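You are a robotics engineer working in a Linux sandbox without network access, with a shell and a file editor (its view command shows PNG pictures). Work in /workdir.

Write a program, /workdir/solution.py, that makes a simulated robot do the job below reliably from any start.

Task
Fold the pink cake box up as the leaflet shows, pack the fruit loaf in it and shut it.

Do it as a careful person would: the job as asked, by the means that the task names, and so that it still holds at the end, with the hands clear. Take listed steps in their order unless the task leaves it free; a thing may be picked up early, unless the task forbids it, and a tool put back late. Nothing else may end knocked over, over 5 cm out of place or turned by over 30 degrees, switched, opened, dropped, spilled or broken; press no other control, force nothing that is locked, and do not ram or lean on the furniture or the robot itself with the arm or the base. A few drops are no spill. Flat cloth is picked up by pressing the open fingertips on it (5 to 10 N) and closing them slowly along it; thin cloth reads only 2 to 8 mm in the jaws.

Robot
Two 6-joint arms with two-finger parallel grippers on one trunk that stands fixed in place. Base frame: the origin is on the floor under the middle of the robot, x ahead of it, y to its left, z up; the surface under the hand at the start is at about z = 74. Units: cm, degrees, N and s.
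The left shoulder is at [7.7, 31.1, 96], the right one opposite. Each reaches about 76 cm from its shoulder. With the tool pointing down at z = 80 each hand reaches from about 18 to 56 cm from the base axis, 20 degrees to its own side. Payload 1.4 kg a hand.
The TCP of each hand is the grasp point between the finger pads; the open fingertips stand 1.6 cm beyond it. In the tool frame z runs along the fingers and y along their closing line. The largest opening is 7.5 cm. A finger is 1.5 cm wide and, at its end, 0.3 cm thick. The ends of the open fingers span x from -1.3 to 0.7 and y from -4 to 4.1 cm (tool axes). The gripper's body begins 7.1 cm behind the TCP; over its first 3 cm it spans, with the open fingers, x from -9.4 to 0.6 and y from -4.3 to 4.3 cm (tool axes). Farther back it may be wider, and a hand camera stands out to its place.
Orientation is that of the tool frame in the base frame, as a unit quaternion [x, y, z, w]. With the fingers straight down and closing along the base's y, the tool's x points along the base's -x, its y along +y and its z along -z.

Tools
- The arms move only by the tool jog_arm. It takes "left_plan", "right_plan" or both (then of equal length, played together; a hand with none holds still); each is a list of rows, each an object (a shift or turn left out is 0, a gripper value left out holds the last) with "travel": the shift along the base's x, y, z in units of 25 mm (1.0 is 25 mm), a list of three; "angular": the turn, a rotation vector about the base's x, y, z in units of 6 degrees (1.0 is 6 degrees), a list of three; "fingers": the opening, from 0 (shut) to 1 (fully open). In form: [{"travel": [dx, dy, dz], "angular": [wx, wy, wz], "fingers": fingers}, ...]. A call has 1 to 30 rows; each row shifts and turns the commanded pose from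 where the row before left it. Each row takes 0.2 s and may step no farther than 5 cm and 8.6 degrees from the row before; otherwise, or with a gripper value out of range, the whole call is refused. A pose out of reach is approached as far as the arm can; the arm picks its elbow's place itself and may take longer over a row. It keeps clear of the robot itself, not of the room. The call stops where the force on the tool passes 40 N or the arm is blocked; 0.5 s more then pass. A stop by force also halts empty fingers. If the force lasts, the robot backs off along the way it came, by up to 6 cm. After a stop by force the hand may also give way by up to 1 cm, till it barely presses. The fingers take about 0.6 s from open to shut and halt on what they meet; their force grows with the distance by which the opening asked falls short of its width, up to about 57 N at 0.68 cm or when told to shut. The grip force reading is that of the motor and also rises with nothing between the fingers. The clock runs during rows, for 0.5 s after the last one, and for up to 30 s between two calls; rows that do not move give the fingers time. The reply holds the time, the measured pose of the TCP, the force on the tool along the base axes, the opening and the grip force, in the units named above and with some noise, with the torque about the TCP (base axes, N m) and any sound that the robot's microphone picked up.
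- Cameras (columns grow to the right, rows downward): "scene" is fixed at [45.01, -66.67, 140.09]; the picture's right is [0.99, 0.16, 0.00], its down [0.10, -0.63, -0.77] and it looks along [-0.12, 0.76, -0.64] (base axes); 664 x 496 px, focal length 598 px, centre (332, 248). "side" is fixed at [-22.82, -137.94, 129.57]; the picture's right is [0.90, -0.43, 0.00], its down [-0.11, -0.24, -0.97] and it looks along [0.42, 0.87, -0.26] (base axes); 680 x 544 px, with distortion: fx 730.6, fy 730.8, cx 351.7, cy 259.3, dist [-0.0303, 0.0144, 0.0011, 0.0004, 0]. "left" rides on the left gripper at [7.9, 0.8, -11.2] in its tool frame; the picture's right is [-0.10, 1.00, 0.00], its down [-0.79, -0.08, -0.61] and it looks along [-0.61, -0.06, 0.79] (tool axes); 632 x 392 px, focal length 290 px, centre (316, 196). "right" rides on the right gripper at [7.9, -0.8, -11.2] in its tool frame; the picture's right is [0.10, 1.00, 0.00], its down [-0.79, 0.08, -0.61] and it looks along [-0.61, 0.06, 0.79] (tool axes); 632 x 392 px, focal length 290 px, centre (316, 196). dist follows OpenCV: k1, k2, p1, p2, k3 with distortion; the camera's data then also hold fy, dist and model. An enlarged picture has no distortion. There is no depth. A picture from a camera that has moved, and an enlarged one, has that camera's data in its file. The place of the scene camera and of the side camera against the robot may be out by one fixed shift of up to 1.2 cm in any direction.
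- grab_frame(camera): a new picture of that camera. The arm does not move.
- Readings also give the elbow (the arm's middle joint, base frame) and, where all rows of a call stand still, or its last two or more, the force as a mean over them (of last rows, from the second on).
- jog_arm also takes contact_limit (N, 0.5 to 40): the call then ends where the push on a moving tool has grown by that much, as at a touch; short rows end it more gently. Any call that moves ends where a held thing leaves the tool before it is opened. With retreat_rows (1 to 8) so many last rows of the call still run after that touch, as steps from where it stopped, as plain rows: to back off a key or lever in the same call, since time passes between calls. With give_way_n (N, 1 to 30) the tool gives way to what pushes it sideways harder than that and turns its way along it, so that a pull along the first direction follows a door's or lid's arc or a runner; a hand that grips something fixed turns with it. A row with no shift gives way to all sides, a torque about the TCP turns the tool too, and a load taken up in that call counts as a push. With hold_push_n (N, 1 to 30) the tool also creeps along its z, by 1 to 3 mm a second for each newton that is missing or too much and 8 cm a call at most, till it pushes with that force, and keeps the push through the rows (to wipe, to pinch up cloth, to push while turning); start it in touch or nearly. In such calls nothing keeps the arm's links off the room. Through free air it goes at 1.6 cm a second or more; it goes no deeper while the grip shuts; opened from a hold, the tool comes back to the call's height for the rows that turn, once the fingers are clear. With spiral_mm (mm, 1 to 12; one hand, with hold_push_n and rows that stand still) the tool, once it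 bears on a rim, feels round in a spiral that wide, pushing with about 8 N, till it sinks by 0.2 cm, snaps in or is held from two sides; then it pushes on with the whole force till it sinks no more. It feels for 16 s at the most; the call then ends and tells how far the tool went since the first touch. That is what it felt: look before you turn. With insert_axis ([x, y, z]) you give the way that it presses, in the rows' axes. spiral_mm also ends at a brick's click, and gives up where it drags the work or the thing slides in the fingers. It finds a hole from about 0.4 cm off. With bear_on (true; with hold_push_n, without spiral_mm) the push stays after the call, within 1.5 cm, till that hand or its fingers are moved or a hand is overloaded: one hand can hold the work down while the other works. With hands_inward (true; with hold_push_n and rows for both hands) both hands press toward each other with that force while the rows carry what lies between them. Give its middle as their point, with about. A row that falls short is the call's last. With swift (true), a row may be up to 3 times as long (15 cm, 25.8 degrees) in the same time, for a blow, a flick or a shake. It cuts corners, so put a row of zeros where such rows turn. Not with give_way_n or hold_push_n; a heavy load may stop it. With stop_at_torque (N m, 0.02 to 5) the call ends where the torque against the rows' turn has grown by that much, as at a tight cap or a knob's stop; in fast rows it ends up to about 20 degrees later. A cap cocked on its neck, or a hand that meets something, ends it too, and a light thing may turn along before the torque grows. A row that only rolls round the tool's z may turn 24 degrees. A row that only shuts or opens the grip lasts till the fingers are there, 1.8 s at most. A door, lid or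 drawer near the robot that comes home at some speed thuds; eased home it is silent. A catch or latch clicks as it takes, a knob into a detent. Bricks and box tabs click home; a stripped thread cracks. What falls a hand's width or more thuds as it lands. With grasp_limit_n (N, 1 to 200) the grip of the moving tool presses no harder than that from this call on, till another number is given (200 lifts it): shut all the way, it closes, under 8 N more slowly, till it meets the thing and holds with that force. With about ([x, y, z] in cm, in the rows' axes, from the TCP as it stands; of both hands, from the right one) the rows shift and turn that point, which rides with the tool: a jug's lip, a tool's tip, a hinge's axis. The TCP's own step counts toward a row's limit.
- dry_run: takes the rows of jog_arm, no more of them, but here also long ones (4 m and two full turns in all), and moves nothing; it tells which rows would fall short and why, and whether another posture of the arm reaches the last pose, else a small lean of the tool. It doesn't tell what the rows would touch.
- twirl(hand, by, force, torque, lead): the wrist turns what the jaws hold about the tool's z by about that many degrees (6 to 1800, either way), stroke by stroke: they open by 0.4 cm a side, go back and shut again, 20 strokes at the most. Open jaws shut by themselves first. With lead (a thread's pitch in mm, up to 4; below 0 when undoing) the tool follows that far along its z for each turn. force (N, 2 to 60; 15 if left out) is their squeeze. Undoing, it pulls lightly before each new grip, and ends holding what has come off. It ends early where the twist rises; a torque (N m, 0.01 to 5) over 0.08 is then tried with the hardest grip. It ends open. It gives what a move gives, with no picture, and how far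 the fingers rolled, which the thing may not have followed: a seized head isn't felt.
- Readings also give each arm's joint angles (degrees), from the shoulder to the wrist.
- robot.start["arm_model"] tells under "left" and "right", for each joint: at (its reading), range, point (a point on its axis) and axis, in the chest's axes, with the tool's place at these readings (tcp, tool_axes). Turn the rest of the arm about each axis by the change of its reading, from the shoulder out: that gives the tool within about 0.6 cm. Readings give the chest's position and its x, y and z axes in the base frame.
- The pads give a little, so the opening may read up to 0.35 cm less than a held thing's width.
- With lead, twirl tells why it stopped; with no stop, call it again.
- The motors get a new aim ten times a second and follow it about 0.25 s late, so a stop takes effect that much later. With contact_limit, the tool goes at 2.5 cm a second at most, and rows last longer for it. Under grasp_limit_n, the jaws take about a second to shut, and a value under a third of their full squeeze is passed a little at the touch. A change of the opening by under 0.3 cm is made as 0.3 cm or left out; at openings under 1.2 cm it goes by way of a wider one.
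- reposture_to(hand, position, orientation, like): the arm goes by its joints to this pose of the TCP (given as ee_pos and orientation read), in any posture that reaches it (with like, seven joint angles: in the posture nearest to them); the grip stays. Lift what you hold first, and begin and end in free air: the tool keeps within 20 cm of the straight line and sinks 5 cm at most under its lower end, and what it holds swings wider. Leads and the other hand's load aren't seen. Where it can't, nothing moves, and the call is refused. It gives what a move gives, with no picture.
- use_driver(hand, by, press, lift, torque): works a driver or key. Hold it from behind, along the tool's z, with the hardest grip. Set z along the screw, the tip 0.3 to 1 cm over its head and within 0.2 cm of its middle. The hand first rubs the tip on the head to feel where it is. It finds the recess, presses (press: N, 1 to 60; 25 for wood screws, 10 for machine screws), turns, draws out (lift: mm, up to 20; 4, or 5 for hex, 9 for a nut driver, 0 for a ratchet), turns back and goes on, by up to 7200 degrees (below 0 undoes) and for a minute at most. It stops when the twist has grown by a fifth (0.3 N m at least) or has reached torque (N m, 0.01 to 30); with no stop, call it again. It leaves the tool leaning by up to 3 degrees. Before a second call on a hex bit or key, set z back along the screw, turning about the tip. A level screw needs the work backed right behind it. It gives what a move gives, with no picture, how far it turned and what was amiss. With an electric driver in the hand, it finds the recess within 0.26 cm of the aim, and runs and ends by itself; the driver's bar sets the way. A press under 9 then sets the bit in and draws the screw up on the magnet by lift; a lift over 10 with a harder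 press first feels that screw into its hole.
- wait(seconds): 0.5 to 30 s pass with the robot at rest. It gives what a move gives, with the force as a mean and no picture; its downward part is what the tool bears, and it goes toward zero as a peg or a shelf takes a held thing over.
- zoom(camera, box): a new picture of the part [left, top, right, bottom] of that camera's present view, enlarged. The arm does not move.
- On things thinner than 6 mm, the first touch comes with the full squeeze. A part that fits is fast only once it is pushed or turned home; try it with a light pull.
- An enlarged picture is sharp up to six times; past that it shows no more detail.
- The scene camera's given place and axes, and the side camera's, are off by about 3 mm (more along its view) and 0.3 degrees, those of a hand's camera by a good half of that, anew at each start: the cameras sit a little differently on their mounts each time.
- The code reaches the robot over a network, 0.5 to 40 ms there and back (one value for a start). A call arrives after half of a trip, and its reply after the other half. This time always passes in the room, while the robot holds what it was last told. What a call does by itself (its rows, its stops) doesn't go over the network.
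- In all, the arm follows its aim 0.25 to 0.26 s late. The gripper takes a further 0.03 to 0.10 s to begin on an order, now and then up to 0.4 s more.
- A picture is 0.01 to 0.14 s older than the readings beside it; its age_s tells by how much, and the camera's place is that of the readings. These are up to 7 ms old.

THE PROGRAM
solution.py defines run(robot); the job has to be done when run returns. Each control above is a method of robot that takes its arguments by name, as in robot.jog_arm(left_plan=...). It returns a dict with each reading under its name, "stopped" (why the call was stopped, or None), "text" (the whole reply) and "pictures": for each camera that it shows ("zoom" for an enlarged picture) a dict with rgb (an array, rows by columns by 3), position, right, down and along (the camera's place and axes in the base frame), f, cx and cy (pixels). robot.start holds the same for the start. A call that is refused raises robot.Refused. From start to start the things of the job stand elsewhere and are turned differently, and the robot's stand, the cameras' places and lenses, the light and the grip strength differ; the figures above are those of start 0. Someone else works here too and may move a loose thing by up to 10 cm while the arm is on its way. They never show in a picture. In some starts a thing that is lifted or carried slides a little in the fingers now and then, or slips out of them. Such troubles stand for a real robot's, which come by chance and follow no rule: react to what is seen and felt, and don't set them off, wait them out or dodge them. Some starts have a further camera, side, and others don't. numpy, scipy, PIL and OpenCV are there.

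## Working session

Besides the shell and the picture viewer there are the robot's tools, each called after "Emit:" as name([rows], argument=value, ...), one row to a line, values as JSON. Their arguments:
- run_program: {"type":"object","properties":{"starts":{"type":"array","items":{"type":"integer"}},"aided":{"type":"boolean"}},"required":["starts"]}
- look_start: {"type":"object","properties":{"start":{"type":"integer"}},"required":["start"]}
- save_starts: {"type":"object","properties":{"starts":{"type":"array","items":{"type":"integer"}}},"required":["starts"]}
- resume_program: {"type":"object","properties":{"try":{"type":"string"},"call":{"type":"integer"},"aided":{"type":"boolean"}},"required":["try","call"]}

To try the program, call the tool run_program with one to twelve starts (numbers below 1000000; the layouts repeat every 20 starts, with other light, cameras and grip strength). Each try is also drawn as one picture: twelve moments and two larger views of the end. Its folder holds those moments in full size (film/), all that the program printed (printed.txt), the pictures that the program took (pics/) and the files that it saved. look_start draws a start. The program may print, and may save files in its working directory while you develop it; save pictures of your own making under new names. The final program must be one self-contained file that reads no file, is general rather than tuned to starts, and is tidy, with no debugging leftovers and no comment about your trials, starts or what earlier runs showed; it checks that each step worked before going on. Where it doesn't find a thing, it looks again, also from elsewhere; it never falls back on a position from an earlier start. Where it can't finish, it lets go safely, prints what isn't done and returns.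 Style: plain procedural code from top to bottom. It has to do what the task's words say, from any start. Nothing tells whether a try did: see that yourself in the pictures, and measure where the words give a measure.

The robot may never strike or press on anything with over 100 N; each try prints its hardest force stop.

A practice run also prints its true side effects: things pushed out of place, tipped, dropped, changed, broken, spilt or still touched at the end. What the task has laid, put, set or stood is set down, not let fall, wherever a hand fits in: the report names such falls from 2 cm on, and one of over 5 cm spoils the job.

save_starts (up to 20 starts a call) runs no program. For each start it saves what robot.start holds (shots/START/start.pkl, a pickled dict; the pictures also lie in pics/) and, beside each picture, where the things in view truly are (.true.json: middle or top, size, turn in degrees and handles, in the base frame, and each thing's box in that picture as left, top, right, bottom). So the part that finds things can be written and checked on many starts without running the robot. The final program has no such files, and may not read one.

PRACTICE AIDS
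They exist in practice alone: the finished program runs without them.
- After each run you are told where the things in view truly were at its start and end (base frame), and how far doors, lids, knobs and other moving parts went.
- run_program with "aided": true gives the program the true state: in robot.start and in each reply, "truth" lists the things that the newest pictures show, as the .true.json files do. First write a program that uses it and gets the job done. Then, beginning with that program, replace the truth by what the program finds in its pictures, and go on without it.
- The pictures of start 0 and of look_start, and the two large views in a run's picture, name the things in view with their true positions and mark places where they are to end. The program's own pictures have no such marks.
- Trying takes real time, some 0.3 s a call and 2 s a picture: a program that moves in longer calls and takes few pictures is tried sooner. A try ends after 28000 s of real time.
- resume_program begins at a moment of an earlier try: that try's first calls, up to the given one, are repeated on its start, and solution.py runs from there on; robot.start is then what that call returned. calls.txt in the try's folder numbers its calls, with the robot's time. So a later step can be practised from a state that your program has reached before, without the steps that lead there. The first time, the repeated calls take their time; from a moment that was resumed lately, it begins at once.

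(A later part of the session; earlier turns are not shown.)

```bash
cd /workdir; cat src/kin.py src/model.py
```

```text
import numpy as np
from scipy.spatial.transform import Rotation as Rot

HANDS = ('left', 'right')
JOINTS = [0, 1, 3, 4, 5, 6]


def pose(R=None, p=None):
    T = np.eye(4)
    if R is not None:
        T[:3, :3] = R
    if p is not None:
        T[:3, 3] = p
    return T


def turn(axis, deg):
    a = np.asarray(axis, float)
    a = a / np.linalg.norm(a)
    K = np.array([[0, -a[2], a[1]], [a[2], 0, -a[0]], [-a[1], a[0], 0]])
    t = np.radians(deg)
    return np.eye(3) + np.sin(t) * K + (1 - np.cos(t)) * K @ K


def hinge(point, axis, deg):
    R = turn(axis, deg)
    return pose(R, np.asarray(point) - R @ np.asarray(point, float))


def rotvec(R):
    return Rot.from_matrix(R).as_rotvec(degrees=True)


def read_pose(r, hand):
    return pose(Rot.from_quat(r[hand + '_orientation']).as_matrix(), r[hand + '_ee_pos'])


def read_joints(r, hand):
    return np.array(r[hand + '_joint angles'], float)[JOINTS]


def load_arm(start, hand):
    m = start['arm_model'][hand]
    C = np.array(start['chest axes'], float).T
    o = np.array(start['chest position'], float)
    U, _, Vt = np.linalg.svd(C @ np.array(m['tool_axes'], float).T)
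    axes = np.array(m['axis'], float)[JOINTS] @ C.T
    return {'at': np.array(m['at'])[JOINTS], 'range': np.array(m['range'])[JOINTS],
            'point': np.array(m['point'])[JOINTS] @ C.T + o,
            'axis': axes / np.linalg.norm(axes, axis=1)[:, None],
            'tool': pose(U @ Vt, C @ np.array(m['tcp']) + o)}


def forward(arm, q, jac=False):
    T = np.eye(4)
    pts, axs = [], []
    for p, a, d in zip(arm['point'], arm['axis'], q - arm['at']):
        pts.append(T[:3, :3] @ p + T[:3, 3])
        axs.append(T[:3, :3] @ a)
        T = T @ hinge(p, a, d)
    T = T @ arm['tool']
    if not jac:
        return T
    axs = np.array(axs)
    return T, np.vstack([np.radians(np.cross(axs, T[:3, 3] - np.array(pts))).T, axs.T]), np.array(pts)


def inverse(arm, T, q):
    q = np.array(q, float)
    for _ in range(40):
        F, J, _ = forward(arm, q, True)
        e = np.r_[T[:3, 3] - F[:3, 3], rotvec(T[:3, :3] @ F[:3, :3].T)]
        if np.abs(e).max() < 1e-3:
            break
        step = np.linalg.solve(J.T @ J + 1e-4 * np.eye(6), J.T @ e)
        q += step * min(1, 20 / np.abs(step).max())
    return q, np.abs(e).max()
import cv2

TABLE = 74.0
CARD = 0.28


def sym(half):
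    return half + [(-x, y) for x, y in half[::-1]]


def make_panels():
    """Panels of the flat blank in its own frame (x to its right side, y to the lid, z from mid-card):
    parent, a point on the crease, the crease's axis, outline."""
    P = {'base': (None, None, None, sym([(7.65, -5.15), (7.65, 5.15)])),
         'front': ('base', (0, -5.15), (-1, 0), sym([(7.8, -10.45), (7.8, -5.15)])),
         'top': ('front', (0, -10.45), (-1, 0), sym([(7.4, -11.13), (7.4, -10.45)])),
         'inner': ('top', (0, -11.13), (-1, 0),
                   sym([(2.35, -16.25), (2.55, -16.55), (5.75, -16.55), (5.95, -16.25), (7.1, -16.25), (7.35, -11.13)])),
         'back': ('base', (0, 5.15), (1, 0), sym([(7.68, 5.15), (7.68, 10.46)])),
         'lid': ('back', (0, 10.46), (1, 0), sym([(7.25, 10.46), (7.25, 19.8)])),
         'flap': ('lid', (0, 19.8), (1, 0), sym([(6.7, 19.8), (5.6, 24.3)]))}
    wing = [(7.25, 11.15), (8.2, 11.3), (9.1, 11.9), (10.0, 12.85), (10.9, 14.25), (11.8, 16.15), (11.8, 17.4), (7.25, 19.1)]
    for s, n in ((1, 'R'), (-1, 'L')):
        P['side' + n] = ('base', (7.65 * s, 0), (0, -s), [(s * x, y) for x, y in
                         [(7.65, -4.85), (12.97, -4.85), (12.97, 4.85), (7.65, 4.85)]])
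        P['wing' + n] = ('lid', (7.22 * s, 0), (0, -s), [(s * x, y) for x, y in wing])
        for t, m in ((-1, 'fear'), (1, 'bear')):
            P[m + n] = ('side' + n, (0, 4.82 * t), (t, 0), [(s * x, t * y) for x, y in
                        [(7.98, 4.85), (12.8, 4.85), (12.8, 8.85), (11.85, 10.83), (7.98, 10.83)]])
    out = {}
    for name, (parent, point, axis, poly) in P.items():
        poly = np.array(poly, float)
        if cv2.contourArea(poly.astype(np.float32), True) < 0:
            poly = poly[::-1]
        out[name] = {'parent': parent, 'poly': poly,
                     'point': parent and np.r_[point, 0.0], 'axis': parent and np.r_[axis, 0.0]}
    return out


PANELS = make_panels()
CREASES = [n for n in PANELS if n != 'base']
SLOTS = [np.array([(a, -4.75), (a, -4.3), (b, -4.3), (b, -4.75)]) for a, b in ((2.38, 6.03), (-6.03, -2.38))]


def box_frame(x, y, yaw):
    return pose(turn([0, 0, 1], yaw), [x, y, TABLE + CARD / 2])


def panel_frames(B, angles):
    F = {'base': B}
    for n in CREASES:
        p = PANELS[n]
        F[n] = F[p['parent']] @ hinge(p['point'], p['axis'], angles.get(n, 0.0))
    return F


def apply(T, P):
    return np.asarray(P, float) @ T[:3, :3].T + T[:3, 3]


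def camera_pose(pic):
    U, _, Vt = np.linalg.svd(np.array([pic['right'], pic['down'], pic['along']]).T)
    return pose(U @ Vt, pic['position'])


def project(pic, C, P):
    Q = (np.asarray(P, float) - C[:3, 3]) @ C[:3, :3]
    z = np.maximum(Q[..., 2], 0.5)
    return np.stack([pic['cx'] + pic['f'] * Q[..., 0] / z, pic['cy'] + pic['f'] * Q[..., 1] / z], -1) - 0.5


def outline_samples(step=0.45):
    """Points along the panels' outlines: (panel, place, outward normal, is it a cut edge)."""
    out = {}
    for name, p in PANELS.items():
        rows = []
        for poly in [p['poly']] + (SLOTS if name == 'base' else []):
            for a, b in zip(poly, np.roll(poly, -1, 0)):
                L = np.linalg.norm(b - a)
                n = np.array([b[1] - a[1], a[0] - b[0]]) / L
                k = int(L / step)
                for t in (np.arange(k) + 0.5) / max(k, 1):
                    x = a + t * (b - a)
                    probe = tuple(x + 0.12 * n)
                    joined = poly is p['poly'] and any(
                        (o == p['parent'] or PANELS[o]['parent'] == name) and
                        cv2.pointPolygonTest(PANELS[o]['poly'].astype(np.float32), probe, False) > 0 for o in PANELS)
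                    rows.append([*x, *n, not joined])
        out[name] = np.array(rows)
    return out


SAMPLES = outline_samples()
```

```bash
cd /workdir; cat src/see.py src/est.py
```

```text
def make_view(pic, C=None):
    """A picture with its colour maps: 'pink' is red minus green after white balance."""
    rgb = pic['rgb'].astype(np.float32)
    soft = cv2.GaussianBlur(rgb, (0, 0), 1.2) + 4
    a, b = np.log(soft[..., 0] / soft[..., 1]), np.log(soft[..., 2] / soft[..., 1])
    grey = (soft[..., 1] > 60) & (a < 0.17)
    a0, b0 = (np.median(a[grey]), np.median(b[grey])) if grey.mean() > 0.03 else (0.05, -0.03)
    a, b = a - a0, b - b0
    pink = cv2.GaussianBlur(rgb[..., 0] * np.float32(np.exp(-a0)) - rgb[..., 1], (0, 0), 0.8)
    mask = (a > 0.15) & (b > -0.02) & (pink > 14)
    return {'pic': pic, 'C': camera_pose(pic) if C is None else C, 'pink': pink, 'mask': mask,
            'grey': cv2.GaussianBlur(rgb.mean(2), (0, 0), 0.8), 'crust': (a > 0.35) & (b < -0.2),
            'dark': soft.max(2) < 75, 'hidden': np.zeros(mask.shape, bool)}


def inside(poly, Q, margin):
    """Which points lie in a (nearly convex) outline, by at least the margin."""
    hull = cv2.convexHull(poly.astype(np.float32))[:, 0]
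    e = np.roll(hull, -1, 0) - hull
    n = np.c_[e[:, 1], -e[:, 0]] / np.linalg.norm(e, axis=1)[:, None]
    return (Q @ n.T - (hull * n).sum(1)).max(-1) < -margin


def covered(F, eye, X, own, margin=-0.1):
    """Which points are hidden from the eye by another panel."""
    out = np.zeros(len(X), bool)
    for name, T in F.items():
        if name == own:
            continue
        e = (eye - T[:3, 3]) @ T[:3, :3]
        Q = (X - T[:3, 3]) @ T[:3, :3]
        far = Q[:, 2] * np.sign(e[2]) < 0
        if far.any():
            t = e[2] / (e[2] - Q[far, 2])
            out[far] |= inside(PANELS[name]['poly'], e[:2] + t[:, None] * (Q[far, :2] - e[:2]), margin)
    return out


def visible_outline(view, F):
    """Outline points that the view should show: panel index, place on the panel, pixel, outward normal in the picture."""
    eye, (h, w) = view['C'][:3, 3], view['mask'].shape
    rows = []
    for k, (name, S) in enumerate(SAMPLES.items()):
        T = F[name]
        e = (eye - T[:3, 3]) @ T[:3, :3]
        L = np.c_[S[:, :2], np.full(len(S), np.sign(e[2]) * CARD / 2)]
        X = apply(T, L)
        keep = (S[:, 4] > 0) & (np.abs(e[2]) > 0.15 * np.linalg.norm(e - L, axis=1)) & ((X - eye) @ view['C'][:3, 2] > 3)
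        keep[keep] = ~covered(F, eye, X[keep], name)
        L, X, N = L[keep], X[keep], np.c_[S[keep, 2:4], np.zeros(keep.sum())] @ T[:3, :3].T
        u = project(view['pic'], view['C'], X)
        t = project(view['pic'], view['C'], X + 0.05 * np.cross(T[:3, 2], N)) - u
        n = np.c_[t[:, 1], -t[:, 0]] / np.linalg.norm(t, axis=1)[:, None]
        n *= np.sign(((project(view['pic'], view['C'], X + 0.05 * N) - u) * n).sum(1))[:, None]
        rows.append(np.c_[np.full(len(L), k), L, u, n])
    R = np.vstack(rows)
    R = R[(R[:, 4] > 3) & (R[:, 4] < w - 4) & (R[:, 5] > 3) & (R[:, 5] < h - 4)]
    return R[~view['hidden'][R[:, 5].astype(int), R[:, 4].astype(int)]]


def profiles(image, u, n, offsets, border=cv2.BORDER_REPLICATE):
    P = (u[:, None] + offsets[None, :, None] * n[:, None]).astype(np.float32)
    return cv2.remap(image, P[..., 0], P[..., 1], cv2.INTER_LINEAR, borderMode=border)


def match_outline(view, F, reach):
    """For each outline point the nearest place along its normal where the pink ends."""
    R = visible_outline(view, F)
    if not len(R):
        return R, np.zeros((0, 2)), np.zeros(0, bool)
    u, n = R[:, 4:6], R[:, 6:8]
    t = np.c_[-n[:, 1], n[:, 0]]
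    d = np.arange(-reach - 3.0, reach + 3.01, 0.5)
    P = sum(profiles(view['pink'], u + s * t, n, d) for s in (-1.5, 0, 1.5)) / 3
    M = profiles(view['mask'].astype(np.float32), u, n, d)
    H = profiles(view['hidden'].astype(np.float32), u, n, d)
    drop = P[:, 3:-9] - P[:, 9:-3]
    edge = np.where((M[:, :-12] > 0.5) & (H[:, 6:-6] < 0.5) & (drop > 0.3 * P[:, 3:-9]) & (drop > 8), drop, 0)
    peak = np.zeros_like(edge)
    peak[:, 1:-1] = np.where((drop[:, 1:-1] >= drop[:, :-2]) & (drop[:, 1:-1] > drop[:, 2:]), edge[:, 1:-1], 0)
    d = d[6:-6]
    j = np.argmax(np.minimum(peak, 25) / (1 + (2 * d / reach) ** 2), 1).clip(1, len(d) - 2)
    i = np.arange(len(R))
    l, c, r = drop[i, j - 1], drop[i, j], drop[i, j + 1]
    shift = d[j] + 0.25 * ((l - r) / np.minimum(l - 2 * c + r, -1e-3)).clip(-1, 1)
    return R, u + shift[:, None] * n, peak[i, j] > 0


def descends(name, root):
    return name is not None and (name == root or descends(PANELS[name]['parent'], root))


MOVED_BY = {n: np.array([descends(m, n) for m in PANELS]) for n in CREASES}


def render(view, F, shrink=1):
    h, w = view['mask'].shape
    out = np.zeros((h // shrink, w // shrink), np.uint8)
    for name, T in F.items():
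        poly = PANELS[name]['poly']
        u = (project(view['pic'], view['C'], apply(T, np.c_[poly, np.zeros(len(poly))])) + 0.5) / shrink - 0.5
        cv2.fillPoly(out, [np.round(u.clip(-1e4, 1e4) * 8).astype(np.int32)], 1, shift=3)
    return out


# ---------------------------------------------------------------- one estimate of box, creases, arm errors and cameras

S = {}
ANGLE_AT = {n: 3 + i for i, n in enumerate(CREASES)}
ERROR_AT = {'left': slice(17, 38), 'right': slice(38, 59)}
CAMERA_AT = {'left': slice(59, 65), 'right': slice(65, 71), 'scene': slice(71, 77), 'side': slice(77, 83)}
TIP_CORNERS = np.array([[0.62, -3.91, 1.55], [0.62, 3.91, 1.55]])


def start_estimate():
    arm = [1.5, 1.5, 1.5, 2.5, 2.5, 2.0] + [0.8] * 3 + [0.7] * 3 + [0.5] * 3 + [0.4] * 6
    sigma = [30, 30, 180] + [0.2] * 14 + arm * 2 + ([0.13] * 3 + [0.2] * 3) * 2 + ([0.8] * 3 + [0.35] * 3) * 2
    S['x'] = np.zeros(len(sigma))
    S['P'] = np.diag(np.square(sigma))


def loosen(box=(0, 0), **creases):
    """Lets the estimate allow for what a push may have done: the box by (cm, degrees), creases by degrees."""
    d = np.zeros(len(S['x']))
    d[:3] = box[0], box[0], box[1]
    for name, s in creases.items():
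        d[ANGLE_AT[name]] = s
    S['P'] = S['P'] + np.diag(d ** 2)


def expect(spread, **creases):
    """Sets the creases to the angles that they should have now."""
    for name, a in creases.items():
        i = ANGLE_AT[name]
        S['x'][i] = a
        S['P'][i, :] = S['P'][:, i] = 0
        S['P'][i, i] = spread ** 2


def box(x=None):
    return box_frame(*(S['x'] if x is None else x)[:3])


def frames(x=None):
    x = S['x'] if x is None else x
    return panel_frames(box(x), dict(zip(CREASES, x[3:17])))


def angle(name):
    return S['x'][ANGLE_AT[name]]


def error_basis(hand, q):
    """How the arm's unknown joint offsets, sag and mounting shift and turn the tool from where it is read."""
    _, J, _ = forward(S['arm'][hand], q, True)
    return np.hstack([J, (J * J[2] * 1.9)[:, 1:4], np.eye(6), J * (q - [35, 30, 95, 50, 90, 0]) / 57])


def nudged(T, e):
    return pose(Rot.from_rotvec(e[3:], degrees=True).as_matrix() @ T[:3, :3], T[:3, 3] + e[:3])


def tool(hand):
    """Where the hand truly is."""
    r = S['reading']
    return nudged(read_pose(r, hand), error_basis(hand, read_joints(r, hand)) @ S['x'][ERROR_AT[hand]])


def place_camera(view, x):
    """Sets the view's camera pose from the estimate; returns its pivot and how the estimate moves it."""
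    name, C = view['name'], camera_pose(view['pic'])
    D = np.zeros((6, len(x)))
    if name in HANDS:
        M = view['read']
        D[:, ERROR_AT[name]] = view['basis']
        D[:3, CAMERA_AT[name]][:, :3] = D[3:, CAMERA_AT[name]][:, 3:] = M[:3, :3]
    else:
        M = C
        D[:, CAMERA_AT[name]] = np.eye(6)
    T = nudged(M, D @ x + view['jitter'])
    view['C'] = T @ np.linalg.inv(M) @ C
    return T[:3, 3], D


def view_of(name, pic):
    view = make_view(pic)
    view.update(name=name, jitter=np.zeros(6))
    if name in HANDS:
        view.update(read=read_pose(S['reading'], name), basis=error_basis(name, read_joints(S['reading'], name)))
    solid = cv2.morphologyEx((view['dark'] & ~view['mask']).astype(np.uint8), cv2.MORPH_OPEN, np.ones((11, 11), np.uint8))
    view['hidden'] = cv2.dilate(solid, np.ones((9, 9), np.uint8)) > 0
    place_camera(view, S['x'])
    return view


def observe(H, residual, noise):
    K = S['P'] @ H.T @ np.linalg.inv(H @ S['P'] @ H.T + noise ** 2 * np.eye(len(H)))
    S['x'] = S['x'] + K @ residual
    S['P'] = S['P'] - K @ H @ S['P']


def calibrate_mount(hand, pic):
    """Finds how the camera sits on the hand from where it shows the two open fingertips."""
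    K = np.linalg.inv(read_pose(S['reading'], hand)) @ camera_pose(pic)
    g = cv2.GaussianBlur(pic['rgb'].astype(np.float32).max(2), (0, 0), 0.6)
    for corner, nominal in zip(TIP_CORNERS, project(pic, K, TIP_CORNERS)):
        x0, y0 = int(nominal[0]) - 14, int(nominal[1]) - 12
        sub = cv2.resize(g[y0:y0 + 34, x0:x0 + 28], None, fx=4, fy=4, interpolation=cv2.INTER_CUBIC)
        low, high = np.percentile(sub[-24:], 15), np.median(sub[:24])
        count, label, stats, _ = cv2.connectedComponentsWithStats((sub < (low + high) / 2).astype(np.uint8))
        if high - low < 35 or count < 2:
            continue
        ys, xs = np.nonzero(label == 1 + np.argmax(stats[1:, 4]))
        top = np.sort(ys)[min(6, len(ys) - 1)]
        seen = np.array([x0 + (xs[ys <= top + 12].mean() + 0.5) / 4 - 0.5, y0 + (top + 0.5) / 4 - 0.5])
        if np.linalg.norm(seen - nominal) < 10:
            H = np.zeros((2, len(S['x'])))
            H[:, CAMERA_AT[hand]] = np.array([(project(pic, nudged(np.eye(4), 0.01 * e) @ K, corner) - nominal) / 0.01
                                              for e in np.eye(6)]).T
            observe(H, seen - nominal - H @ S['x'], 0.6)


def fit(views, x, reaches):
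    """Fits the estimate, from x on, to the outlines in the views. Returns it with its covariance."""
    n = len(x)
    x = x.copy()
    jitter = np.concatenate([np.repeat((0.05, 0.12) if v['name'] in HANDS else (0.01, 0.01), 3) for v in views])
    prior = np.diag(np.r_[np.zeros(n), jitter ** -2.0])
    prior[:n, :n] = np.linalg.inv(S['P'])
    for v in views:
        v['jitter'] = np.zeros(6)
        place_camera(v, x)
    for reach in reaches:
        found = [match_outline(v, frames(x), reach) for v in views]
        for _ in range(3):
            F = frames(x)
            stack = np.array(list(F.values()))
            A, g = prior.copy(), prior @ np.concatenate([S['x'] - x] + [-v['jitter'] for v in views])
            for k, (v, (R, target, ok)) in enumerate(zip(views, found)):
                pivot, D = place_camera(v, x)
                R, target, C = R[ok], target[ok], v['C']
                part, normal = R[:, 0].astype(int), R[:, 6:8]
                X = np.einsum('nij,nj->ni', stack[part, :3, :3], R[:, 1:4]) + stack[part, :3, 3]
                Q = (X - C[:3, 3]) @ C[:3, :3]
                G = v['pic']['f'] / Q[:, 2:] * np.c_[normal, -(normal * Q[:, :2]).sum(1) / Q[:, 2]] @ C[:3, :3].T
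                miss = ((target - project(v['pic'], C, X)) * normal).sum(1)
                J = np.zeros((len(R), len(A)))
                J[:, n + 6 * k:n + 6 * k + 6] = twist = -np.c_[G, np.radians(np.cross(X - pivot, G))]
                J[:, :n] = twist @ D
                J[:, :3] = np.c_[G[:, :2], np.radians(np.cross(X - F['base'][:3, 3], G)[:, 2])]
                for name, i in ANGLE_AT.items():
                    T, p = F[name], PANELS[name]
                    J[:, i] = MOVED_BY[name][part] * np.radians(np.cross(X - apply(T, p['point']), G) @ (T[:3, :3] @ p['axis']))
                noise = np.hypot(0.05 * v['pic']['f'] / Q[:, 2], 0.6) + 0.4 * (reach - 3)
                w = 0.25 / (np.hypot(0.05 * v['pic']['f'] / Q[:, 2], 0.6) * noise) / (1 + (miss / noise / 1.5) ** 2) ** 2
                A += J.T @ (w[:, None] * J)
                g += J.T @ (w * miss)
            step = np.linalg.solve(A, g)
            x += step[:n]
            for v, s in zip(views, step[n:].reshape(-1, 6)):
                v['jitter'] += s
                place_camera(v, x)
    return x, np.linalg.inv(A)[:n, :n]


def grab(name, around=None, radius=17):
    """A view from a hand camera, or from a fixed camera enlarged around a point."""
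    robot = S['robot']
    if name in HANDS or around is None:
        return view_of(name, robot.grab_frame(camera=name)['pictures'][name])
    pic = robot.start['pictures'][name]
    C = camera_pose(pic)
    u, v = project(pic, C, around)
    rows, cols = pic['rgb'].shape[:2]
    h = min(radius * pic['f'] / np.linalg.norm(around - C[:3, 3]), rows / 2)
    w = h * cols / rows
    u, v = np.clip(u, w, cols - w), np.clip(v, h, rows - h)
    return view_of(name, robot.zoom(camera=name, box=[float(a) for a in (u - w, v - h, u + w, v + h)])['pictures']['zoom'])


def look(*names, reaches=(12, 8, 5, 3, 3), radius=17):
    views = [grab(n, box()[:3, 3], radius) for n in names]
    S['x'], S['P'] = fit(views, S['x'], reaches)
    return views
```

```bash
cd /workdir; cat src/move.py src/dev.py tools/dbg.py
```

```text
# ---------------------------------------------------------------- moving the arms

TIP = np.array([0.0, 0.0, 1.6])
STIFFNESS = np.array([80.0, 80, 80, 10, 10, 10])


class Failed(Exception):
    """A step can't be done."""


def start_motion(robot):
    r = robot.start
    S.update(robot=robot, reading=r, arm={h: load_arm(r, h) for h in HANDS}, width={h: r[h + '_width'] for h in HANDS},
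             lag={h: np.array([[0.45, 1.6, 1.1, 1.1, 0.45, 0.6], [-0.45, -1.9, -1.3, -1.3, -0.45, -0.6]]) for h in HANDS},
             command={}, goal={}, aim={}, way={}, run={}, push={}, strain={})
    for h in HANDS:
        take_over(h)


def joints(hand):
    return inverse(S['arm'][hand], read_pose(S['reading'], hand), read_joints(S['reading'], hand))[0]


def take_over(hand):
    """Starts the hand's command afresh from where it stands."""
    S['command'][hand], S['goal'][hand] = joints(hand), joints(hand)
    S['aim'][hand], S['way'][hand], S['run'][hand] = tool(hand), np.zeros(6), np.zeros(6)
    S['push'][hand], S['strain'][hand] = np.zeros(3), np.zeros(6)


def strain(hand, q, force, ref):
    """By how many degrees the soft joints must be led for a point of the hand to push with a force."""
    T, J, _ = forward(S['arm'][hand], q, True)
    torque = np.degrees(J[:3]).T @ force + J[3:].T @ np.cross(T[:3, :3] @ ref, force)
    return np.degrees(torque / 100 / STIFFNESS)


def solve(hand, T, q):
    """The joint readings at which the hand truly has this pose, or None."""
    arm = S['arm'][hand]
    for _ in range(3):
        last = q
        q, miss = inverse(arm, nudged(T, -error_basis(hand, q) @ S['x'][ERROR_AT[hand]]), q)
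        if np.abs(q - last).max() < 1:
            break
    room = np.minimum(q - arm['range'][:, 0], arm['range'][:, 1] - q)
    return q if miss < 0.01 and (room > [3, 3, 8, 3, 3, 3]).all() else None


def between(A, B, t):
    return pose(Rot.from_rotvec(t * rotvec(B[:3, :3] @ A[:3, :3].T), degrees=True).as_matrix() @ A[:3, :3],
                A[:3, 3] + t * (B[:3, 3] - A[:3, 3]))


def send(commands, widths, **options):
    """Plays joint commands ({hand: list}) and finger openings ({hand: list}) as rows."""
    rows = {h: [] for h in commands}
    last = {h: forward(S['arm'][h], S['command'][h]) for h in commands}
    for i in range(len(next(iter(commands.values())))):
        steps = {}
        for h in commands:
            T = forward(S['arm'][h], commands[h][i])
            steps[h], last[h] = (T[:3, 3] - last[h][:3, 3], rotvec(T[:3, :3] @ last[h][:3, :3].T)), T
        n = int(max(max(np.linalg.norm(d) / 4.8, np.linalg.norm(w) / 8.4) for d, w in steps.values())) + 1
        for h, (d, w) in steps.items():
            row = {'travel': (d / n / 2.5).tolist(), 'angular': (w / n / 6).tolist()}
            if h in widths:
                row['fingers'] = float(np.clip(widths[h][i] / 7.5, 0, 1))
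            rows[h] += [row] * n
    for at in range(0, len(next(iter(rows.values()))), 30):
        r = S['reading'] = S['robot'].jog_arm(**{h + '_plan': rows[h][at:at + 30] for h in rows}, **options)
        trouble = r['stopped'] or next((k + ': ' + str(r[k]) for k in r if 'out of reach' in k), None)
        if trouble:
            for h in commands:
                take_over(h)
            raise Failed(trouble)
    for h in commands:
        S['command'][h] = commands[h][-1]
        S['width'][h] = widths[h][-1] if h in widths else S['width'][h]


def follow(goals, widths=None, strains=None, free=False, rest=1, **options):
    """Leads the arms through joint goals, each command ahead of its goal by the joint's friction."""
    commands, widths = {}, {h: list(w) + [w[-1]] * rest for h, w in (widths or {}).items()}
    for h, path in goals.items():
        commands[h], c = [], S['command'][h]
        for q, lead in zip(path, strains[h] if strains else np.zeros((len(path), 6))):
            d = q - S['goal'][h]
            give = d + 0.05 * (lead - S['strain'][h])
            way = np.where(np.abs(give) > 0.01, np.sign(give), S['way'][h])
            c = np.where(way == S['way'][h], c + d - S['strain'][h], q + np.where(way > 0, *S['lag'][h])) + lead
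            S['strain'][h] = lead
            S['run'][h] = np.where(way == S['way'][h], S['run'][h], 0) + np.abs(d)
            S['goal'][h], S['way'][h] = q, way
            commands[h].append(c)
        commands[h] += [c] * rest
    send(commands, widths, **options)
    for h in goals if free else ():
        lead = S['command'][h] - joints(h)
        for j in np.nonzero(S['run'][h] > 1.5)[0]:
            lag = S['lag'][h][int(S['way'][h][j] < 0)]
            lag[j] += 0.4 * np.clip(lead[j] - lag[j], -1, 1)


def move(paths, speed=12.0, width=None, push=None, ref=TIP, **options):
    """Moves the hands together along straight lines through true poses ({hand: pose or list})."""
    paths = {h: [S['aim'][h]] + (p if isinstance(p, list) else [p]) for h, p in paths.items()}
    goals, widths = {h: [] for h in paths}, {h: [] for h in width or {}}
    opening = {h: [S['width'][h]] + list(np.broadcast_to(w, len(paths[h]) - 1)) for h, w in (width or {}).items()}
    forces = {h: np.vstack([S['push'][h], np.broadcast_to((push or {}).get(h, np.zeros(3)), (len(p) - 1, 3))])
              for h, p in paths.items()}
    strains = {h: [] for h in paths}
    for k in range(len(next(iter(paths.values()))) - 1):
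        far = max(max(np.linalg.norm(p[k + 1][:3, 3] - p[k][:3, 3]) / (0.2 * speed), np.linalg.norm(forces[h][k + 1] - forces[h][k]) / 4,
                      np.linalg.norm(rotvec(p[k + 1][:3, :3] @ p[k][:3, :3].T)) / min(7.0, 1.2 * speed)) for h, p in paths.items())
        n = max(1, int(far + 0.999))
        for h, p in paths.items():
            for t in np.arange(1, n + 1) / n:
                q = solve(h, between(p[k], p[k + 1], t), goals[h][-1] if goals[h] else S['goal'][h])
                if q is None:
                    raise Failed('the %s hand does not reach %s' % (h, p[k + 1][:3, 3].round(1)))
                goals[h].append(q)
                strains[h].append(strain(h, q, forces[h][k] + t * (forces[h][k + 1] - forces[h][k]), ref))
                if h in widths:
                    widths[h].append(opening[h][k] + t * (opening[h][k + 1] - opening[h][k]))
    for h, p in paths.items():
        S['aim'][h], S['push'][h] = p[-1], forces[h][-1]
    follow(goals, widths, strains, **options)


def settle(*hands, within=0.1):
    """Corrects free hands till they are where they are meant to be."""
    for _ in range(3):
        commands = {}
        for h in hands:
            T, A = tool(h), S['aim'][h]
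            if np.linalg.norm(apply(T, TIP) - apply(A, TIP)) > within or np.linalg.norm(rotvec(T[:3, :3] @ A[:3, :3].T)) > 1.2:
                q = solve(h, A, S['goal'][h])
                if q is None:
                    continue
                miss = q - joints(h)
                way = np.where(np.abs(miss) > 0.08, np.sign(miss), S['way'][h])
                c = np.where(way == S['way'][h], S['command'][h] + miss, q + np.where(way > 0, *S['lag'][h]))
                S['goal'][h], S['way'][h], S['run'][h] = q, way, np.zeros(6)
                commands[h] = [c] * 2
        if not commands:
            return
        send(commands, {})


def grip(rest=3, **widths):
    options = {k: widths.pop(k) for k in list(widths) if k not in HANDS}
    send({h: [S['command'][h]] * rest for h in widths}, {h: [w] * rest for h, w in widths.items()}, **options)


def posture(hand, T):
    """Joint readings for a pose, whatever the arm's present posture."""
    foot = S['arm'][hand]['point'][0]
    swing = np.degrees(np.arctan2(T[1, 3] - foot[1], T[0, 3] - foot[0]))
    for roll in (0, -80, 80):
        q = solve(hand, T, np.array([swing, 30, 90, 50, 90, roll]))
        if q is not None:
            return q
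    return None


def travel(targets, height=8.0, width=None, speed=18.0):
    """Takes free hands up, over at a height above the table, and down to poses."""
    def lifted(T):
        return raised(T, max(0.0, TABLE + height - apply(T, TIP)[2]))
    move({h: lifted(S['aim'][h]) for h in targets}, speed, free=True)
    ends = {h: posture(h, lifted(T)) for h, T in targets.items()}
    for h, q in ends.items():
        if q is None:
            raise Failed('the %s hand does not reach %s' % (h, lifted(targets[h])[:3, 3].round(1)))
    n = int(max(np.abs((q - S['goal'][h]) / [4, 4, 5, 6, 6, 7]).max() for h, q in ends.items())) + 1
    follow({h: np.linspace(S['goal'][h], q, n + 1)[1:] for h, q in ends.items()},
           {h: np.linspace(S['width'][h], w, n + 1)[1:] for h, w in (width or {}).items()}, free=True)
    S['aim'].update({h: lifted(T) for h, T in targets.items()})
    if any(not np.allclose(S['aim'][h], T) for h, T in targets.items()):
        move(targets, min(speed, 10), free=True)


def wait(seconds):
    S['reading'] = S['robot'].wait(seconds=seconds)


def hand_at(point, facing, lean=0.0, toward=0.0, ref=TIP, frame=None):
    """The tool pose, in the box's frame, with its point ref at the given point (z from the table), its camera side
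    turned to the azimuth facing, and its body leaning by lean degrees to the azimuth toward."""
    R = turn([-np.sin(np.radians(toward)), np.cos(np.radians(toward)), 0], lean) @ turn([0, 0, 1], facing) @ np.diag([1.0, -1, -1])
    return (box() if frame is None else frame) @ pose(R, np.asarray(point, float) - [0, 0, CARD / 2] - R @ ref)


def raised(T, dz):
    return pose(p=[0, 0, dz]) @ T


def tip(hand, ref=TIP):
    """Where a point of the hand is, in the box's frame with z from the table."""
    return apply(np.linalg.inv(box()) @ tool(hand), ref) + [0, 0, CARD / 2]


# ---- dev helpers
import pickle, time
np.set_printoptions(precision=2, suppress=True, linewidth=200)
NAMES={'front wall':'front','wall top':'top','inner wall':'inner','back wall':'back','lid':'lid','lid flap':'flap','right side':'sideR','left side':'sideL','right lid wing':'wingR','left lid wing':'wingL','right front ear':'fearR','left front ear':'fearL','right back ear':'bearR','left back ear':'bearL'}
def true_angles(r=None):
    r=r or S['reading']
    return {NAMES[t['name'][14:]]:t['now'] for t in r.get('truth',[]) if t['name'][14:] in NAMES}
def true_box(r=None):
    r=r or S['reading']
    for t in r.get('truth',[]):
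        if t['name']=='pink cake box': return t
def say(tag,*hands):
    r=S['reading']; b=true_box()
    s='%s t%.0f '%(tag,r['clock'])+' '.join('%s %.0f'%(k,v) for k,v in sorted(true_angles().items()) if abs(v)>0.7)
    if b: s+=' | box %s %s tilt %s'%(b['centre'],b['yaw'],b['tilt'])
    for h in hands:
        A=S['aim'][h];T=tool(h)
        s+=' | %s tip %s off %s rot %.1f F %s w %.2f'%(h[0],tip(h),(apply(T,TIP)-apply(A,TIP))@box()[:3,:3],np.linalg.norm(rotvec(T[:3,:3]@A[:3,:3].T)),np.array(r[h+'_force'])@box()[:3,:3],r[h+'_width'])
    print(s)
SN=[0]
def snap(tag,*names,radius=15):
    for n in names:
        v=grab(n,box()[:3,3]+[0,0,3],radius); keep(tag+'_'+n,v)
def keep(tag,v,overlay=False):
    SN[0]+=1
    im=draw(v,box(),dict(zip(CREASES,S['x'][3:17])),1) if overlay else v['pic']['rgb']
    cv2.imwrite('s%02d_%s.jpg'%(SN[0],tag),im[:,:,::-1])
def dump(name='state.pkl'):
    pickle.dump({k:v for k,v in S.items() if k!='robot'},open(name,'wb'))
def begin(robot):
    start_estimate(); start_motion(robot)
    for h in HANDS: calibrate_mount(h,robot.start['pictures'][h])
    B=truth_box(robot.start['truth']); S['x'][:3]=B[0,3],B[1,3],np.degrees(np.arctan2(B[1,0],B[0,0]))
    S['P'][:3,:3]=np.diag([0.05,0.05,0.1])**2
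    vs=[view_of(h,robot.start['pictures'][h]) for h in HANDS]
    S['x'],S['P']=fit(vs,S['x'],(40,30,20,12,8,5,3,3))
    for h in HANDS: S['aim'][h]=tool(h)
LOG=[]
class Counted:
    def __init__(s,robot,n=0): s._r=robot; s.n=n; s.start=robot.start; s.Refused=robot.Refused
    def __getattr__(s,k):
        f=getattr(s._r,k)
        def g(**kw):
            s.n+=1
            return f(**kw)
        return g
_send=send
def send(commands,widths,**o):
    q0={h:joints(h) for h in commands}; c0=dict(S['command'])
    _send(commands,widths,**o)
    for k in S['reading']:
        if 'sound' in k or 'heard' in k or 'microph' in k: print('  SOUND',k,S['reading'][k])
    for h in commands: LOG.append(dict(h=h,q0=q0[h],c0=c0[h],cmds=np.array(commands[h]),goal=S['goal'][h].copy(),way=S['way'][h].copy(),run=S['run'][h].copy(),q=joints(h),F=S['reading'][h+'_force'],M=S['reading'][h+'_torque'],tag=S.get('tag')))
def checkpoint(name):
    S['calls']=S['robot'].n; S['start']=S['robot'].start
    dump('cp_%s.pkl'%name); print('CHECKPOINT',name,'call',S['calls'])
def restore(robot,path):
    S.update(pickle.load(open(path,'rb'))); robot.n=S['calls']; robot.start=S['start']; S['robot']=robot
def run(robot):
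    import contextlib
    with open('log.txt','w') as f, contextlib.redirect_stdout(f):
        try: main(Counted(robot))
        except Exception:
            import traceback; print(traceback.format_exc()[-900:])
    pickle.dump(LOG,open('moves.pkl','wb'))
MOCK=False
def sync(tag,force=True):
    b=true_box(); t=true_angles()
    s='  est %s: box %s'%(tag,S['x'][:3]-[b['centre'][0],b['centre'][1],b['yaw']] if b else None)
    sd=np.sqrt(np.diag(S['P']))
    s+=' '+' '.join('%s %.0f/%.0f'%(k,angle(k),v) for k,v in sorted(t.items()) if abs(angle(k)-v)>2.5)
    print(s)
    if force: expect(2,**{k:v for k,v in t.items() if abs(angle(k)-v)>4})
def draw(view,B,angles,scale=1.5):
    im=cv2.resize(view['pic']['rgb'],None,fx=scale,fy=scale,interpolation=cv2.INTER_CUBIC)
    hid=cv2.resize(view['hidden'].astype(np.uint8),im.shape[1::-1])>0
    im[hid,2]=np.minimum(im[hid,2].astype(int)+50,255)
    R,t,ok=match_outline(view,panel_frames(B,angles),3)
    for r,o in zip(R,ok):
        cv2.circle(im,tuple(np.round(((r[4:6]+0.5)*scale-0.5)*4).astype(int)),5,(0,255,0) if o else (0,80,255),-1,cv2.LINE_AA,2)
    return im
def truth_box(things):
    T={t['name']:t for t in things}
    b=T['pink cake box']; a=np.radians(b['yaw'])
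    K={'back wall':(0,7.81),'front wall':(0,-7.81),'inner wall':(0,-13.77),'lid':(0,15.12),'lid flap':(0,21.95),'left side':(-10.31,0),'right side':(10.31,0),'left back ear':(-10.3,7.76),'right back ear':(10.3,7.76),'left front ear':(-10.3,-7.76),'right front ear':(10.3,-7.76),'left lid wing':(-9,15.35),'right lid wing':(9,15.35),'wall top':(0,-10.8)}
    P=[(0,0)];Q=[b['centre'][:2]]
    for k,v in K.items():
        if 'pink cake box '+k in T: P.append(v);Q.append(T['pink cake box '+k]['centre'][:2])
    P=np.array(P)@[1,1j];Q=np.array(Q)@[1,1j]
    a=np.angle(((Q-Q.mean())*np.conj(P-P.mean())).sum()); c=Q.mean()-np.exp(1j*a)*P.mean()
    return box_frame(c.real,c.imag,np.degrees(a))
```

```bash
cd /workdir; cat src/task.py src/exp2.py src/exp3.py
```

```text
# ---------------------------------------------------------------- folding

DOWN = np.array([0.0, 0.0, -1.0])


def other(hand):
    return HANDS[hand == 'left']


def sided(s, point, facing, lean=0.0, toward=0.0, **options):
    """hand_at for the box's right side (s = 1), or its mirror image for the left (s = -1)."""
    if s < 0:
        point, facing, toward = np.array(point, float) * [-1, 1, 1], 180 - facing, 180 - toward
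    return hand_at(point, facing, lean, toward, **options)


def pad(T, width, outward):
    """The inner face of that fingertip which lies in the given direction."""
    return TIP + [0, np.sign(T[:3, 1] @ outward) * width / 2, 0]


def cos(deg):
    return np.cos(np.radians(deg))


def sin(deg):
    return np.sin(np.radians(deg))


def press(hand, T, force=22.0):
    """Holds the card down with the shut fingertips."""
    move({hand: raised(T, 0.6)}, 6, free=True)
    move({hand: [T, T]}, 3, push={hand: [0 * DOWN, force * DOWN]})


def let_go(hand, dz=3.0):
    T = S['aim'][hand]
    move({hand: [T, raised(T, dz)]}, 8)
    loosen((0.3, 1))


def lift_edge(hand, E, length, facing, width=4.0, force=14.0, lean=12.0, upto=46):
    """Breaks a flat panel's crease: a pad bears on its cut edge and carries it up, while the other hand holds the card down.
    The frame E lies on the crease, its x along the panel. The hand starts over the table beyond the edge."""
    out, holder = E[:3, 0], other(hand)
    ref = pad(hand_at([0, 0, 0], facing, frame=E), width, out)
    held = S['push'][holder]

    def at(x, z):
        return hand_at([x, 0, z], facing, lean, 0, ref, E)
    move({hand: [at(length + 0.65, 0)] * 2}, 3, push={hand: [0 * DOWN, 4 * DOWN]}, ref=ref)
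    say('down', hand)
    move({hand: at(length, 0), holder: S['aim'][holder]}, 1, push={hand: 3 * DOWN - force * out, holder: held + force / 3 * out}, ref=ref)
    say('in', hand)
    path, forces = [], []
    for a in np.linspace(0, upto, 9)[1:]:
        along, normal = cos(a) * out - sin(a) * DOWN, -sin(a) * out - cos(a) * DOWN
        path.append(at(length * cos(a) + 0.1 * sin(a), CARD / 2 + length * sin(a) - 0.1 * cos(a)))
        forces.append(-force * np.interp(a, [24, 46], [1, 0.7]) * along + 3 * min(1, a / 14) * normal)
    move({hand: path}, 1.5, push={hand: forces}, ref=ref)
    say('up', hand)
    move({hand: S['aim'][hand], holder: S['aim'][holder]}, push={holder: held}, ref=ref)
    say('off', hand)


def edge_start(E, length, facing, width=4.0, lean=12.0, z=2.0):
    return hand_at([length + 0.65, 0, z], facing, lean, 0, pad(hand_at([0, 0, 0], facing, frame=E), width, E[:3, 0]), E)


def crease_frame(x, y, azimuth):
    return box() @ pose(turn([0, 0, 1], azimuth), [x, y, 0])


def wrap(deg):
    return (deg + 180) % 360 - 180


def over(x, y, z, facing=180.0, lean=0.0, toward=0.0):
    """hand_at in the base frame."""
    return hand_at([x, y, z], facing, lean, toward, frame=pose(p=[0, 0, TABLE + CARD / 2]))


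def slide(tracks, force=13.0):
    """Presses shut fingertips on the card and drags it: {hand: points on the table}."""
    travel({h: over(*t[0], 2) for h, t in tracks.items()}, 5, width={h: 0 for h in tracks})
    move({h: [over(*t[0], CARD)] * 2 for h, t in tracks.items()}, 3, push={h: [0 * DOWN, force * DOWN] for h in tracks})
    paths, pushes = {}, {}
    for h, t in tracks.items():
        d = np.diff(t, axis=0)
        pull = np.c_[0.56 * d / np.maximum(np.linalg.norm(d, axis=1), 0.05)[:, None], -np.ones(len(d))] * force
        paths[h], pushes[h] = [over(*p, CARD) for p in t], np.vstack([pull[0], pull])
    move(paths, 7, push=pushes)
    move({h: [S['aim'][h], S['aim'][h], raised(S['aim'][h], 4)] for h in tracks}, 8, push={h: [force / 2 * DOWN, 0 * DOWN, 0 * DOWN] for h in tracks})


def place_blank(goal):
    """Drags the flat blank to where both hands can work on it, turning it well away from the things around."""
    middle = np.array([0, 3.0, 0])
    for _ in range(10):
        here, yaw = apply(box(), middle)[:2], S['x'][2]
        spin = wrap(goal[2] - yaw)
        there = np.array([38.0, 2.0]) if abs(spin) > 35 else apply(box_frame(*goal), middle)[:2]
        if abs(spin) < 3 and np.linalg.norm(there - here) < 1:
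            return
        if here[1] > 9:
            spin, there = 0.0, np.array([38.0, 2.0])
            start = box()[:2, 3]
            travel({'right': over(32, -26, 14)})
            slide({'left': np.linspace(start, start + (there - here) / 0.9, 5)})
        else:
            spin = np.clip(spin, -50, 50)
            lead = np.radians(spin / 0.8)
            centre = box()[:2, 3]
            steps = np.linspace(0, 1, 7)[:, None]
            arm = lambda s: (centre - here) @ [1, 1j] + s * 10.5j * np.exp(-0.5j * lead)
            tracks = {h: here + steps * (there - here) / 0.85 + (arm(s) * np.exp(1j * lead * steps)).view(float)
                      for h, s in zip(HANDS, (1, -1))}
            slide(tracks)
        S['x'][:3] = *(there - turn([0, 0, 1], yaw + spin)[:2, :2] @ middle[:2]), yaw + spin
        loosen((0.3 + 0.12 * np.linalg.norm(there - here), 2 + 0.2 * abs(spin) + 0.4 * np.linalg.norm(there - here)))
        travel({'left': over(box()[0, 3], box()[1, 3] + 12, 16), 'right': over(box()[0, 3], box()[1, 3] - 12, 16)})
        look('left', 'right', reaches=(70, 50, 35, 25, 15, 8, 5, 3, 3)); sync('slid')
    raise Failed('the blank does not come to the working place')


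def survey(tag, y=-4.0):
    travel({'right': sided(1, [12, y, 14], -85), 'left': sided(-1, [12, y, 14], -85)})
    views = look('left', 'right', reaches=(25, 15, 8, 5, 3, 3))
    sync(tag)
    if tag == 'front':
        for v in views: keep(tag, v, True)


def fold_side(s):
    name, hand = ('sideR', 'right') if s > 0 else ('sideL', 'left')
    holder = other(hand)
    spot = lambda z: sided(s, [-4, -1, z], -90, 12, 180)
    crease = lambda: crease_frame(7.65 * s, -2, 90 - 90 * s)
    travel({holder: spot(7), hand: edge_start(crease(), 5.3, -90 * s, z=7)}, 8, width={holder: 0, hand: 4})
    look('left', 'right'); sync('hover')
    move({holder: spot(2), hand: edge_start(crease(), 5.3, -90 * s)}, 8, free=True)
    press(holder, spot(0.25))
    lift_edge(hand, crease(), 5.3, -90 * s)
    at = lambda x, z: sided(s, [x, -2.5, z], -90, 40, 0)
    move({hand: [edge_start(crease(), 6.5, -90 * s, z=4.7), at(15, 4), at(14.5, 0.8)]}, width={hand: [4, 0, 0]}, free=True)
    move({hand: at(11.5, 0.8)}, 5)
    arc = [at(7.65 + 4 * cos(a), CARD / 2 + 4 * sin(a)) for a in np.linspace(20, 158, 11)]
    move({hand: arc}, 7)
    expect(6, **{name: 140}); say('over', hand)
    wait(20)
    move({hand: arc[:4:-1] + [at(10.5, 6.5)]}, 8)
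    expect(8, **{name: 84})
    let_go(holder, 6)
    say(name)
    survey(name)


def fold_ear(s, t):
    """Takes an ear by its top and turns it in, past square, as it springs back."""
    name, hand = ('f' if t < 0 else 'b') + ('earR' if s > 0 else 'earL'), 'right' if s > 0 else 'left'
    holder = other(hand)

    def at(a, z=3.4, place=None):
        place = a if place is None else place
        return sided(s, [7.65 - 3.7 * sin(place), t * (4.82 + 3.7 * cos(place)), z], -t * (90 - a), 25, -t * (90 - a))
    first, last = next(a for a in range(30, 70, 3) if all(posture(hand, at(a - 3, z, p)) is not None for z, p in ((8, 0), (3.4, a)))), 150
    spot = lambda z: sided(s, [-3.9, 6.8, z], -112, 13, 175)
    travel({holder: spot(7), hand: at(first, 7.5, 0)}, 8, width={holder: 0, hand: 7.5})
    say('above %d' % first, hand)
    look('left', 'right'); sync('ear')
    move({holder: spot(2), hand: at(first, 7, 0)}, 8, free=True)
    press(holder, spot(0.25), 16)
    move({hand: at(first, place=0)}, 6, free=True)
    say('round', hand)
    move({hand: at(first)}, 3, width={hand: 1.5})
    grip(4, **{hand: 0})
    expect(4, **{name: first, 'side' + name[-1]: 90}); say('gripped', hand)
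    move({hand: [at(a) for a in np.linspace(first, last, 11)[1:]]}, 5)
    expect(4, **{name: last}); say('turned', hand)
    pass
    wait(8)
    move({hand: [at(a) for a in np.linspace(last, 90, 6)[1:]]}, 6)
    grip(**{hand: 2})
    expect(6, **{name: 88})
    move({hand: at(90, 8)}, 8)
    let_go(holder, 6)
    say(name)
    survey(name)


def fold_front():
    hand, holder = 'right', 'left'
    spot = lambda z: hand_at([-3.2, 3.3, z], 240, 16, 138)
    crease = lambda: crease_frame(4.6, -5.15, -90)
    travel({holder: spot(7), hand: edge_start(crease(), 11.4, 90, 5, 9, 7)}, 8, width={holder: 0, hand: 5})
    say('above', hand)
    look('left', 'right'); sync('front')
    move({holder: spot(2), hand: edge_start(crease(), 11.4, 90, 5, 9)}, 8, free=True)
    press(holder, spot(0.25), 24)
    lift_edge(hand, crease(), 11.4, 90, 5, lean=9, upto=36)
    expect(4, front=36)
    checkpoint('lifted')
    roll_front()


def roll_front():
    hand, holder = 'right', 'left'

    def at(y, z, finger, lean, pitch):
        return hand_at([4.6, y, z], 0, np.hypot(lean, pitch), np.degrees(np.arctan2(-lean, pitch)), TIP + [0, finger / 2, 0])
    move({hand: [at(-5.15 - r * cos(a) - 0.14 * sin(a), 0.14 + r * sin(a), 5, 12, p)
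                 for a, r, p in ((50, 10.9, 0), (62, 10.4, 5), (76, 10.2, 10), (88, 10.2, 15))]}, 6)
    expect(4, front=90); say('upright', hand); snap('upright', 'side', 'right')
    for a, f, w in ((10, 6, 5), (25, 6, 4), (45, 3, 3.5), (65, 1, 2.5), (90, 1, 0)):
        move({hand: at(-5.15 + 4.7 * sin(a) - 0.14 * cos(a), 5.44 + 4.7 * cos(a) + 0.14 * sin(a), w, 20, 20)}, 4, width={hand: w},
             push={hand: f * box()[:3, :3] @ [0, cos(a + 15), -sin(a + 15)]})
        expect(4, top=a); say('top%d' % a, hand)
    snap('level', 'side', 'right')
    checkpoint('level')
    let_go(holder, 1)
    move({holder: [hand_at([-3.7, 4.3, 7], 240, 16, 138), hand_at([-14, 3, 10], 260)]}, free=True)
    move({hand: at(-0.6, 5.9, 0, 0, 5)}, 4)
    move({hand: at(-0.6, 5.9, -7.4, 0, 5)}, 4, width={hand: 7.4})
    say('open', hand)
    for a, f, w in ((5, 5, 7.4), (20, 7, 7), (40, 3, 5.5), (60, 1, 3.7), (75, 1, 2.4), (90, 0, 1.0)):
        move({hand: at(-4.47 + 3.9 * cos(a) + 0.14 * sin(a), 5.44 - 3.9 * sin(a) + 0.14 * cos(a), -w, 0, 5)}, 3, width={hand: w},
             push={hand: f * DOWN})
        expect(4, inner=a); say('inner%d' % a, hand)
        if a in (40, 75): snap('inner', 'side', 'right')
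    grip(6, **{hand: 0})
    say('squeezed', hand)
    grip(4, **{hand: 3})
    move({hand: raised(S['aim'][hand], 7)}, 6)
    loosen((0.5, 3))
    say('front')
    survey('front')
def main(robot):
    if not MOCK: begin(robot)
    survey('first')
    place_blank((39.5,0,-90))
    for s in (1,-1): fold_side(s)
    for s in (1,-1): fold_ear(s,-1)
    checkpoint('ears')
    fold_front()
import re
def row(A,B): return {'travel':((B[:3,3]-A[:3,3])/2.5).tolist(),'angular':(rotvec(B[:3,:3]@A[:3,:3].T)/6).tolist()}
def main(robot):
    begin(robot)
    travel({'left':over(36,20,10),'right':over(36,-20,10)},width={'left':0,'right':0})
    cur={h:forward(S['arm'][h],S['command'][h]) for h in HANDS}
    A={'left':over(36,12,2),'right':over(36,-12,2)}; B={'left':over(36,2,2),'right':over(36,-2,2)}
    for n in (2,5,10,14):
        r=robot.dry_run(**{h+'_plan':[row(cur[h],A[h])]+[row(A[h],between(A[h],B[h],1/n))]*n for h in HANDS}); print(n,r['text'][:330].replace('the arm would meet the other arm','M'))
    for y in (8,6,4,2,0):
        r=robot.dry_run(left_plan=[row(cur['left'],over(36,y,2)),{}],right_plan=[{},row(cur['right'],over(36,-20,2))]); 
        r=robot.dry_run(left_plan=[row(cur['left'],over(36,y,2)),{},{}],right_plan=[{},row(cur['right'],over(36,-20,2)),row(over(36,-20,2),over(36,y-4,2))]); print(y,r['text'][:200])
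    rng=np.random.default_rng(0); D=[]
    def rand(h,p):
        while True:
            s=1 if h=='left' else -1
            T=over(*p,180+rng.uniform(-140,140),rng.uniform(0,35),rng.uniform(0,360)); out=pose(p=[0,s*16,0])@T
            if posture(h,T) is not None and posture(h,out) is not None: return T
    t=time.time()
    for i in range(500):
        c=np.array([rng.uniform(30,44),rng.uniform(-5,5),rng.uniform(1,8)])
        m=HANDS[i%2]; o=other(m); s=1 if m=='left' else -1
        T0=rand(o,c); T1=rand(m,c+[rng.uniform(-14,6),s*1,rng.uniform(-5,8)]); T1[2,3]=max(T1[2,3],76)
        far=pose(p=[0,s*24,0])@T1
        r=robot.dry_run(**{o+'_plan':[{},row(cur[o],T0),{}],m+'_plan':[row(cur[m],far),{},row(far,T1)]})
        D.append((m,T0,far,T1,r['text']))
    pickle.dump((S['arm'],D),open('dry.pkl','wb')); print(time.time()-t)
```

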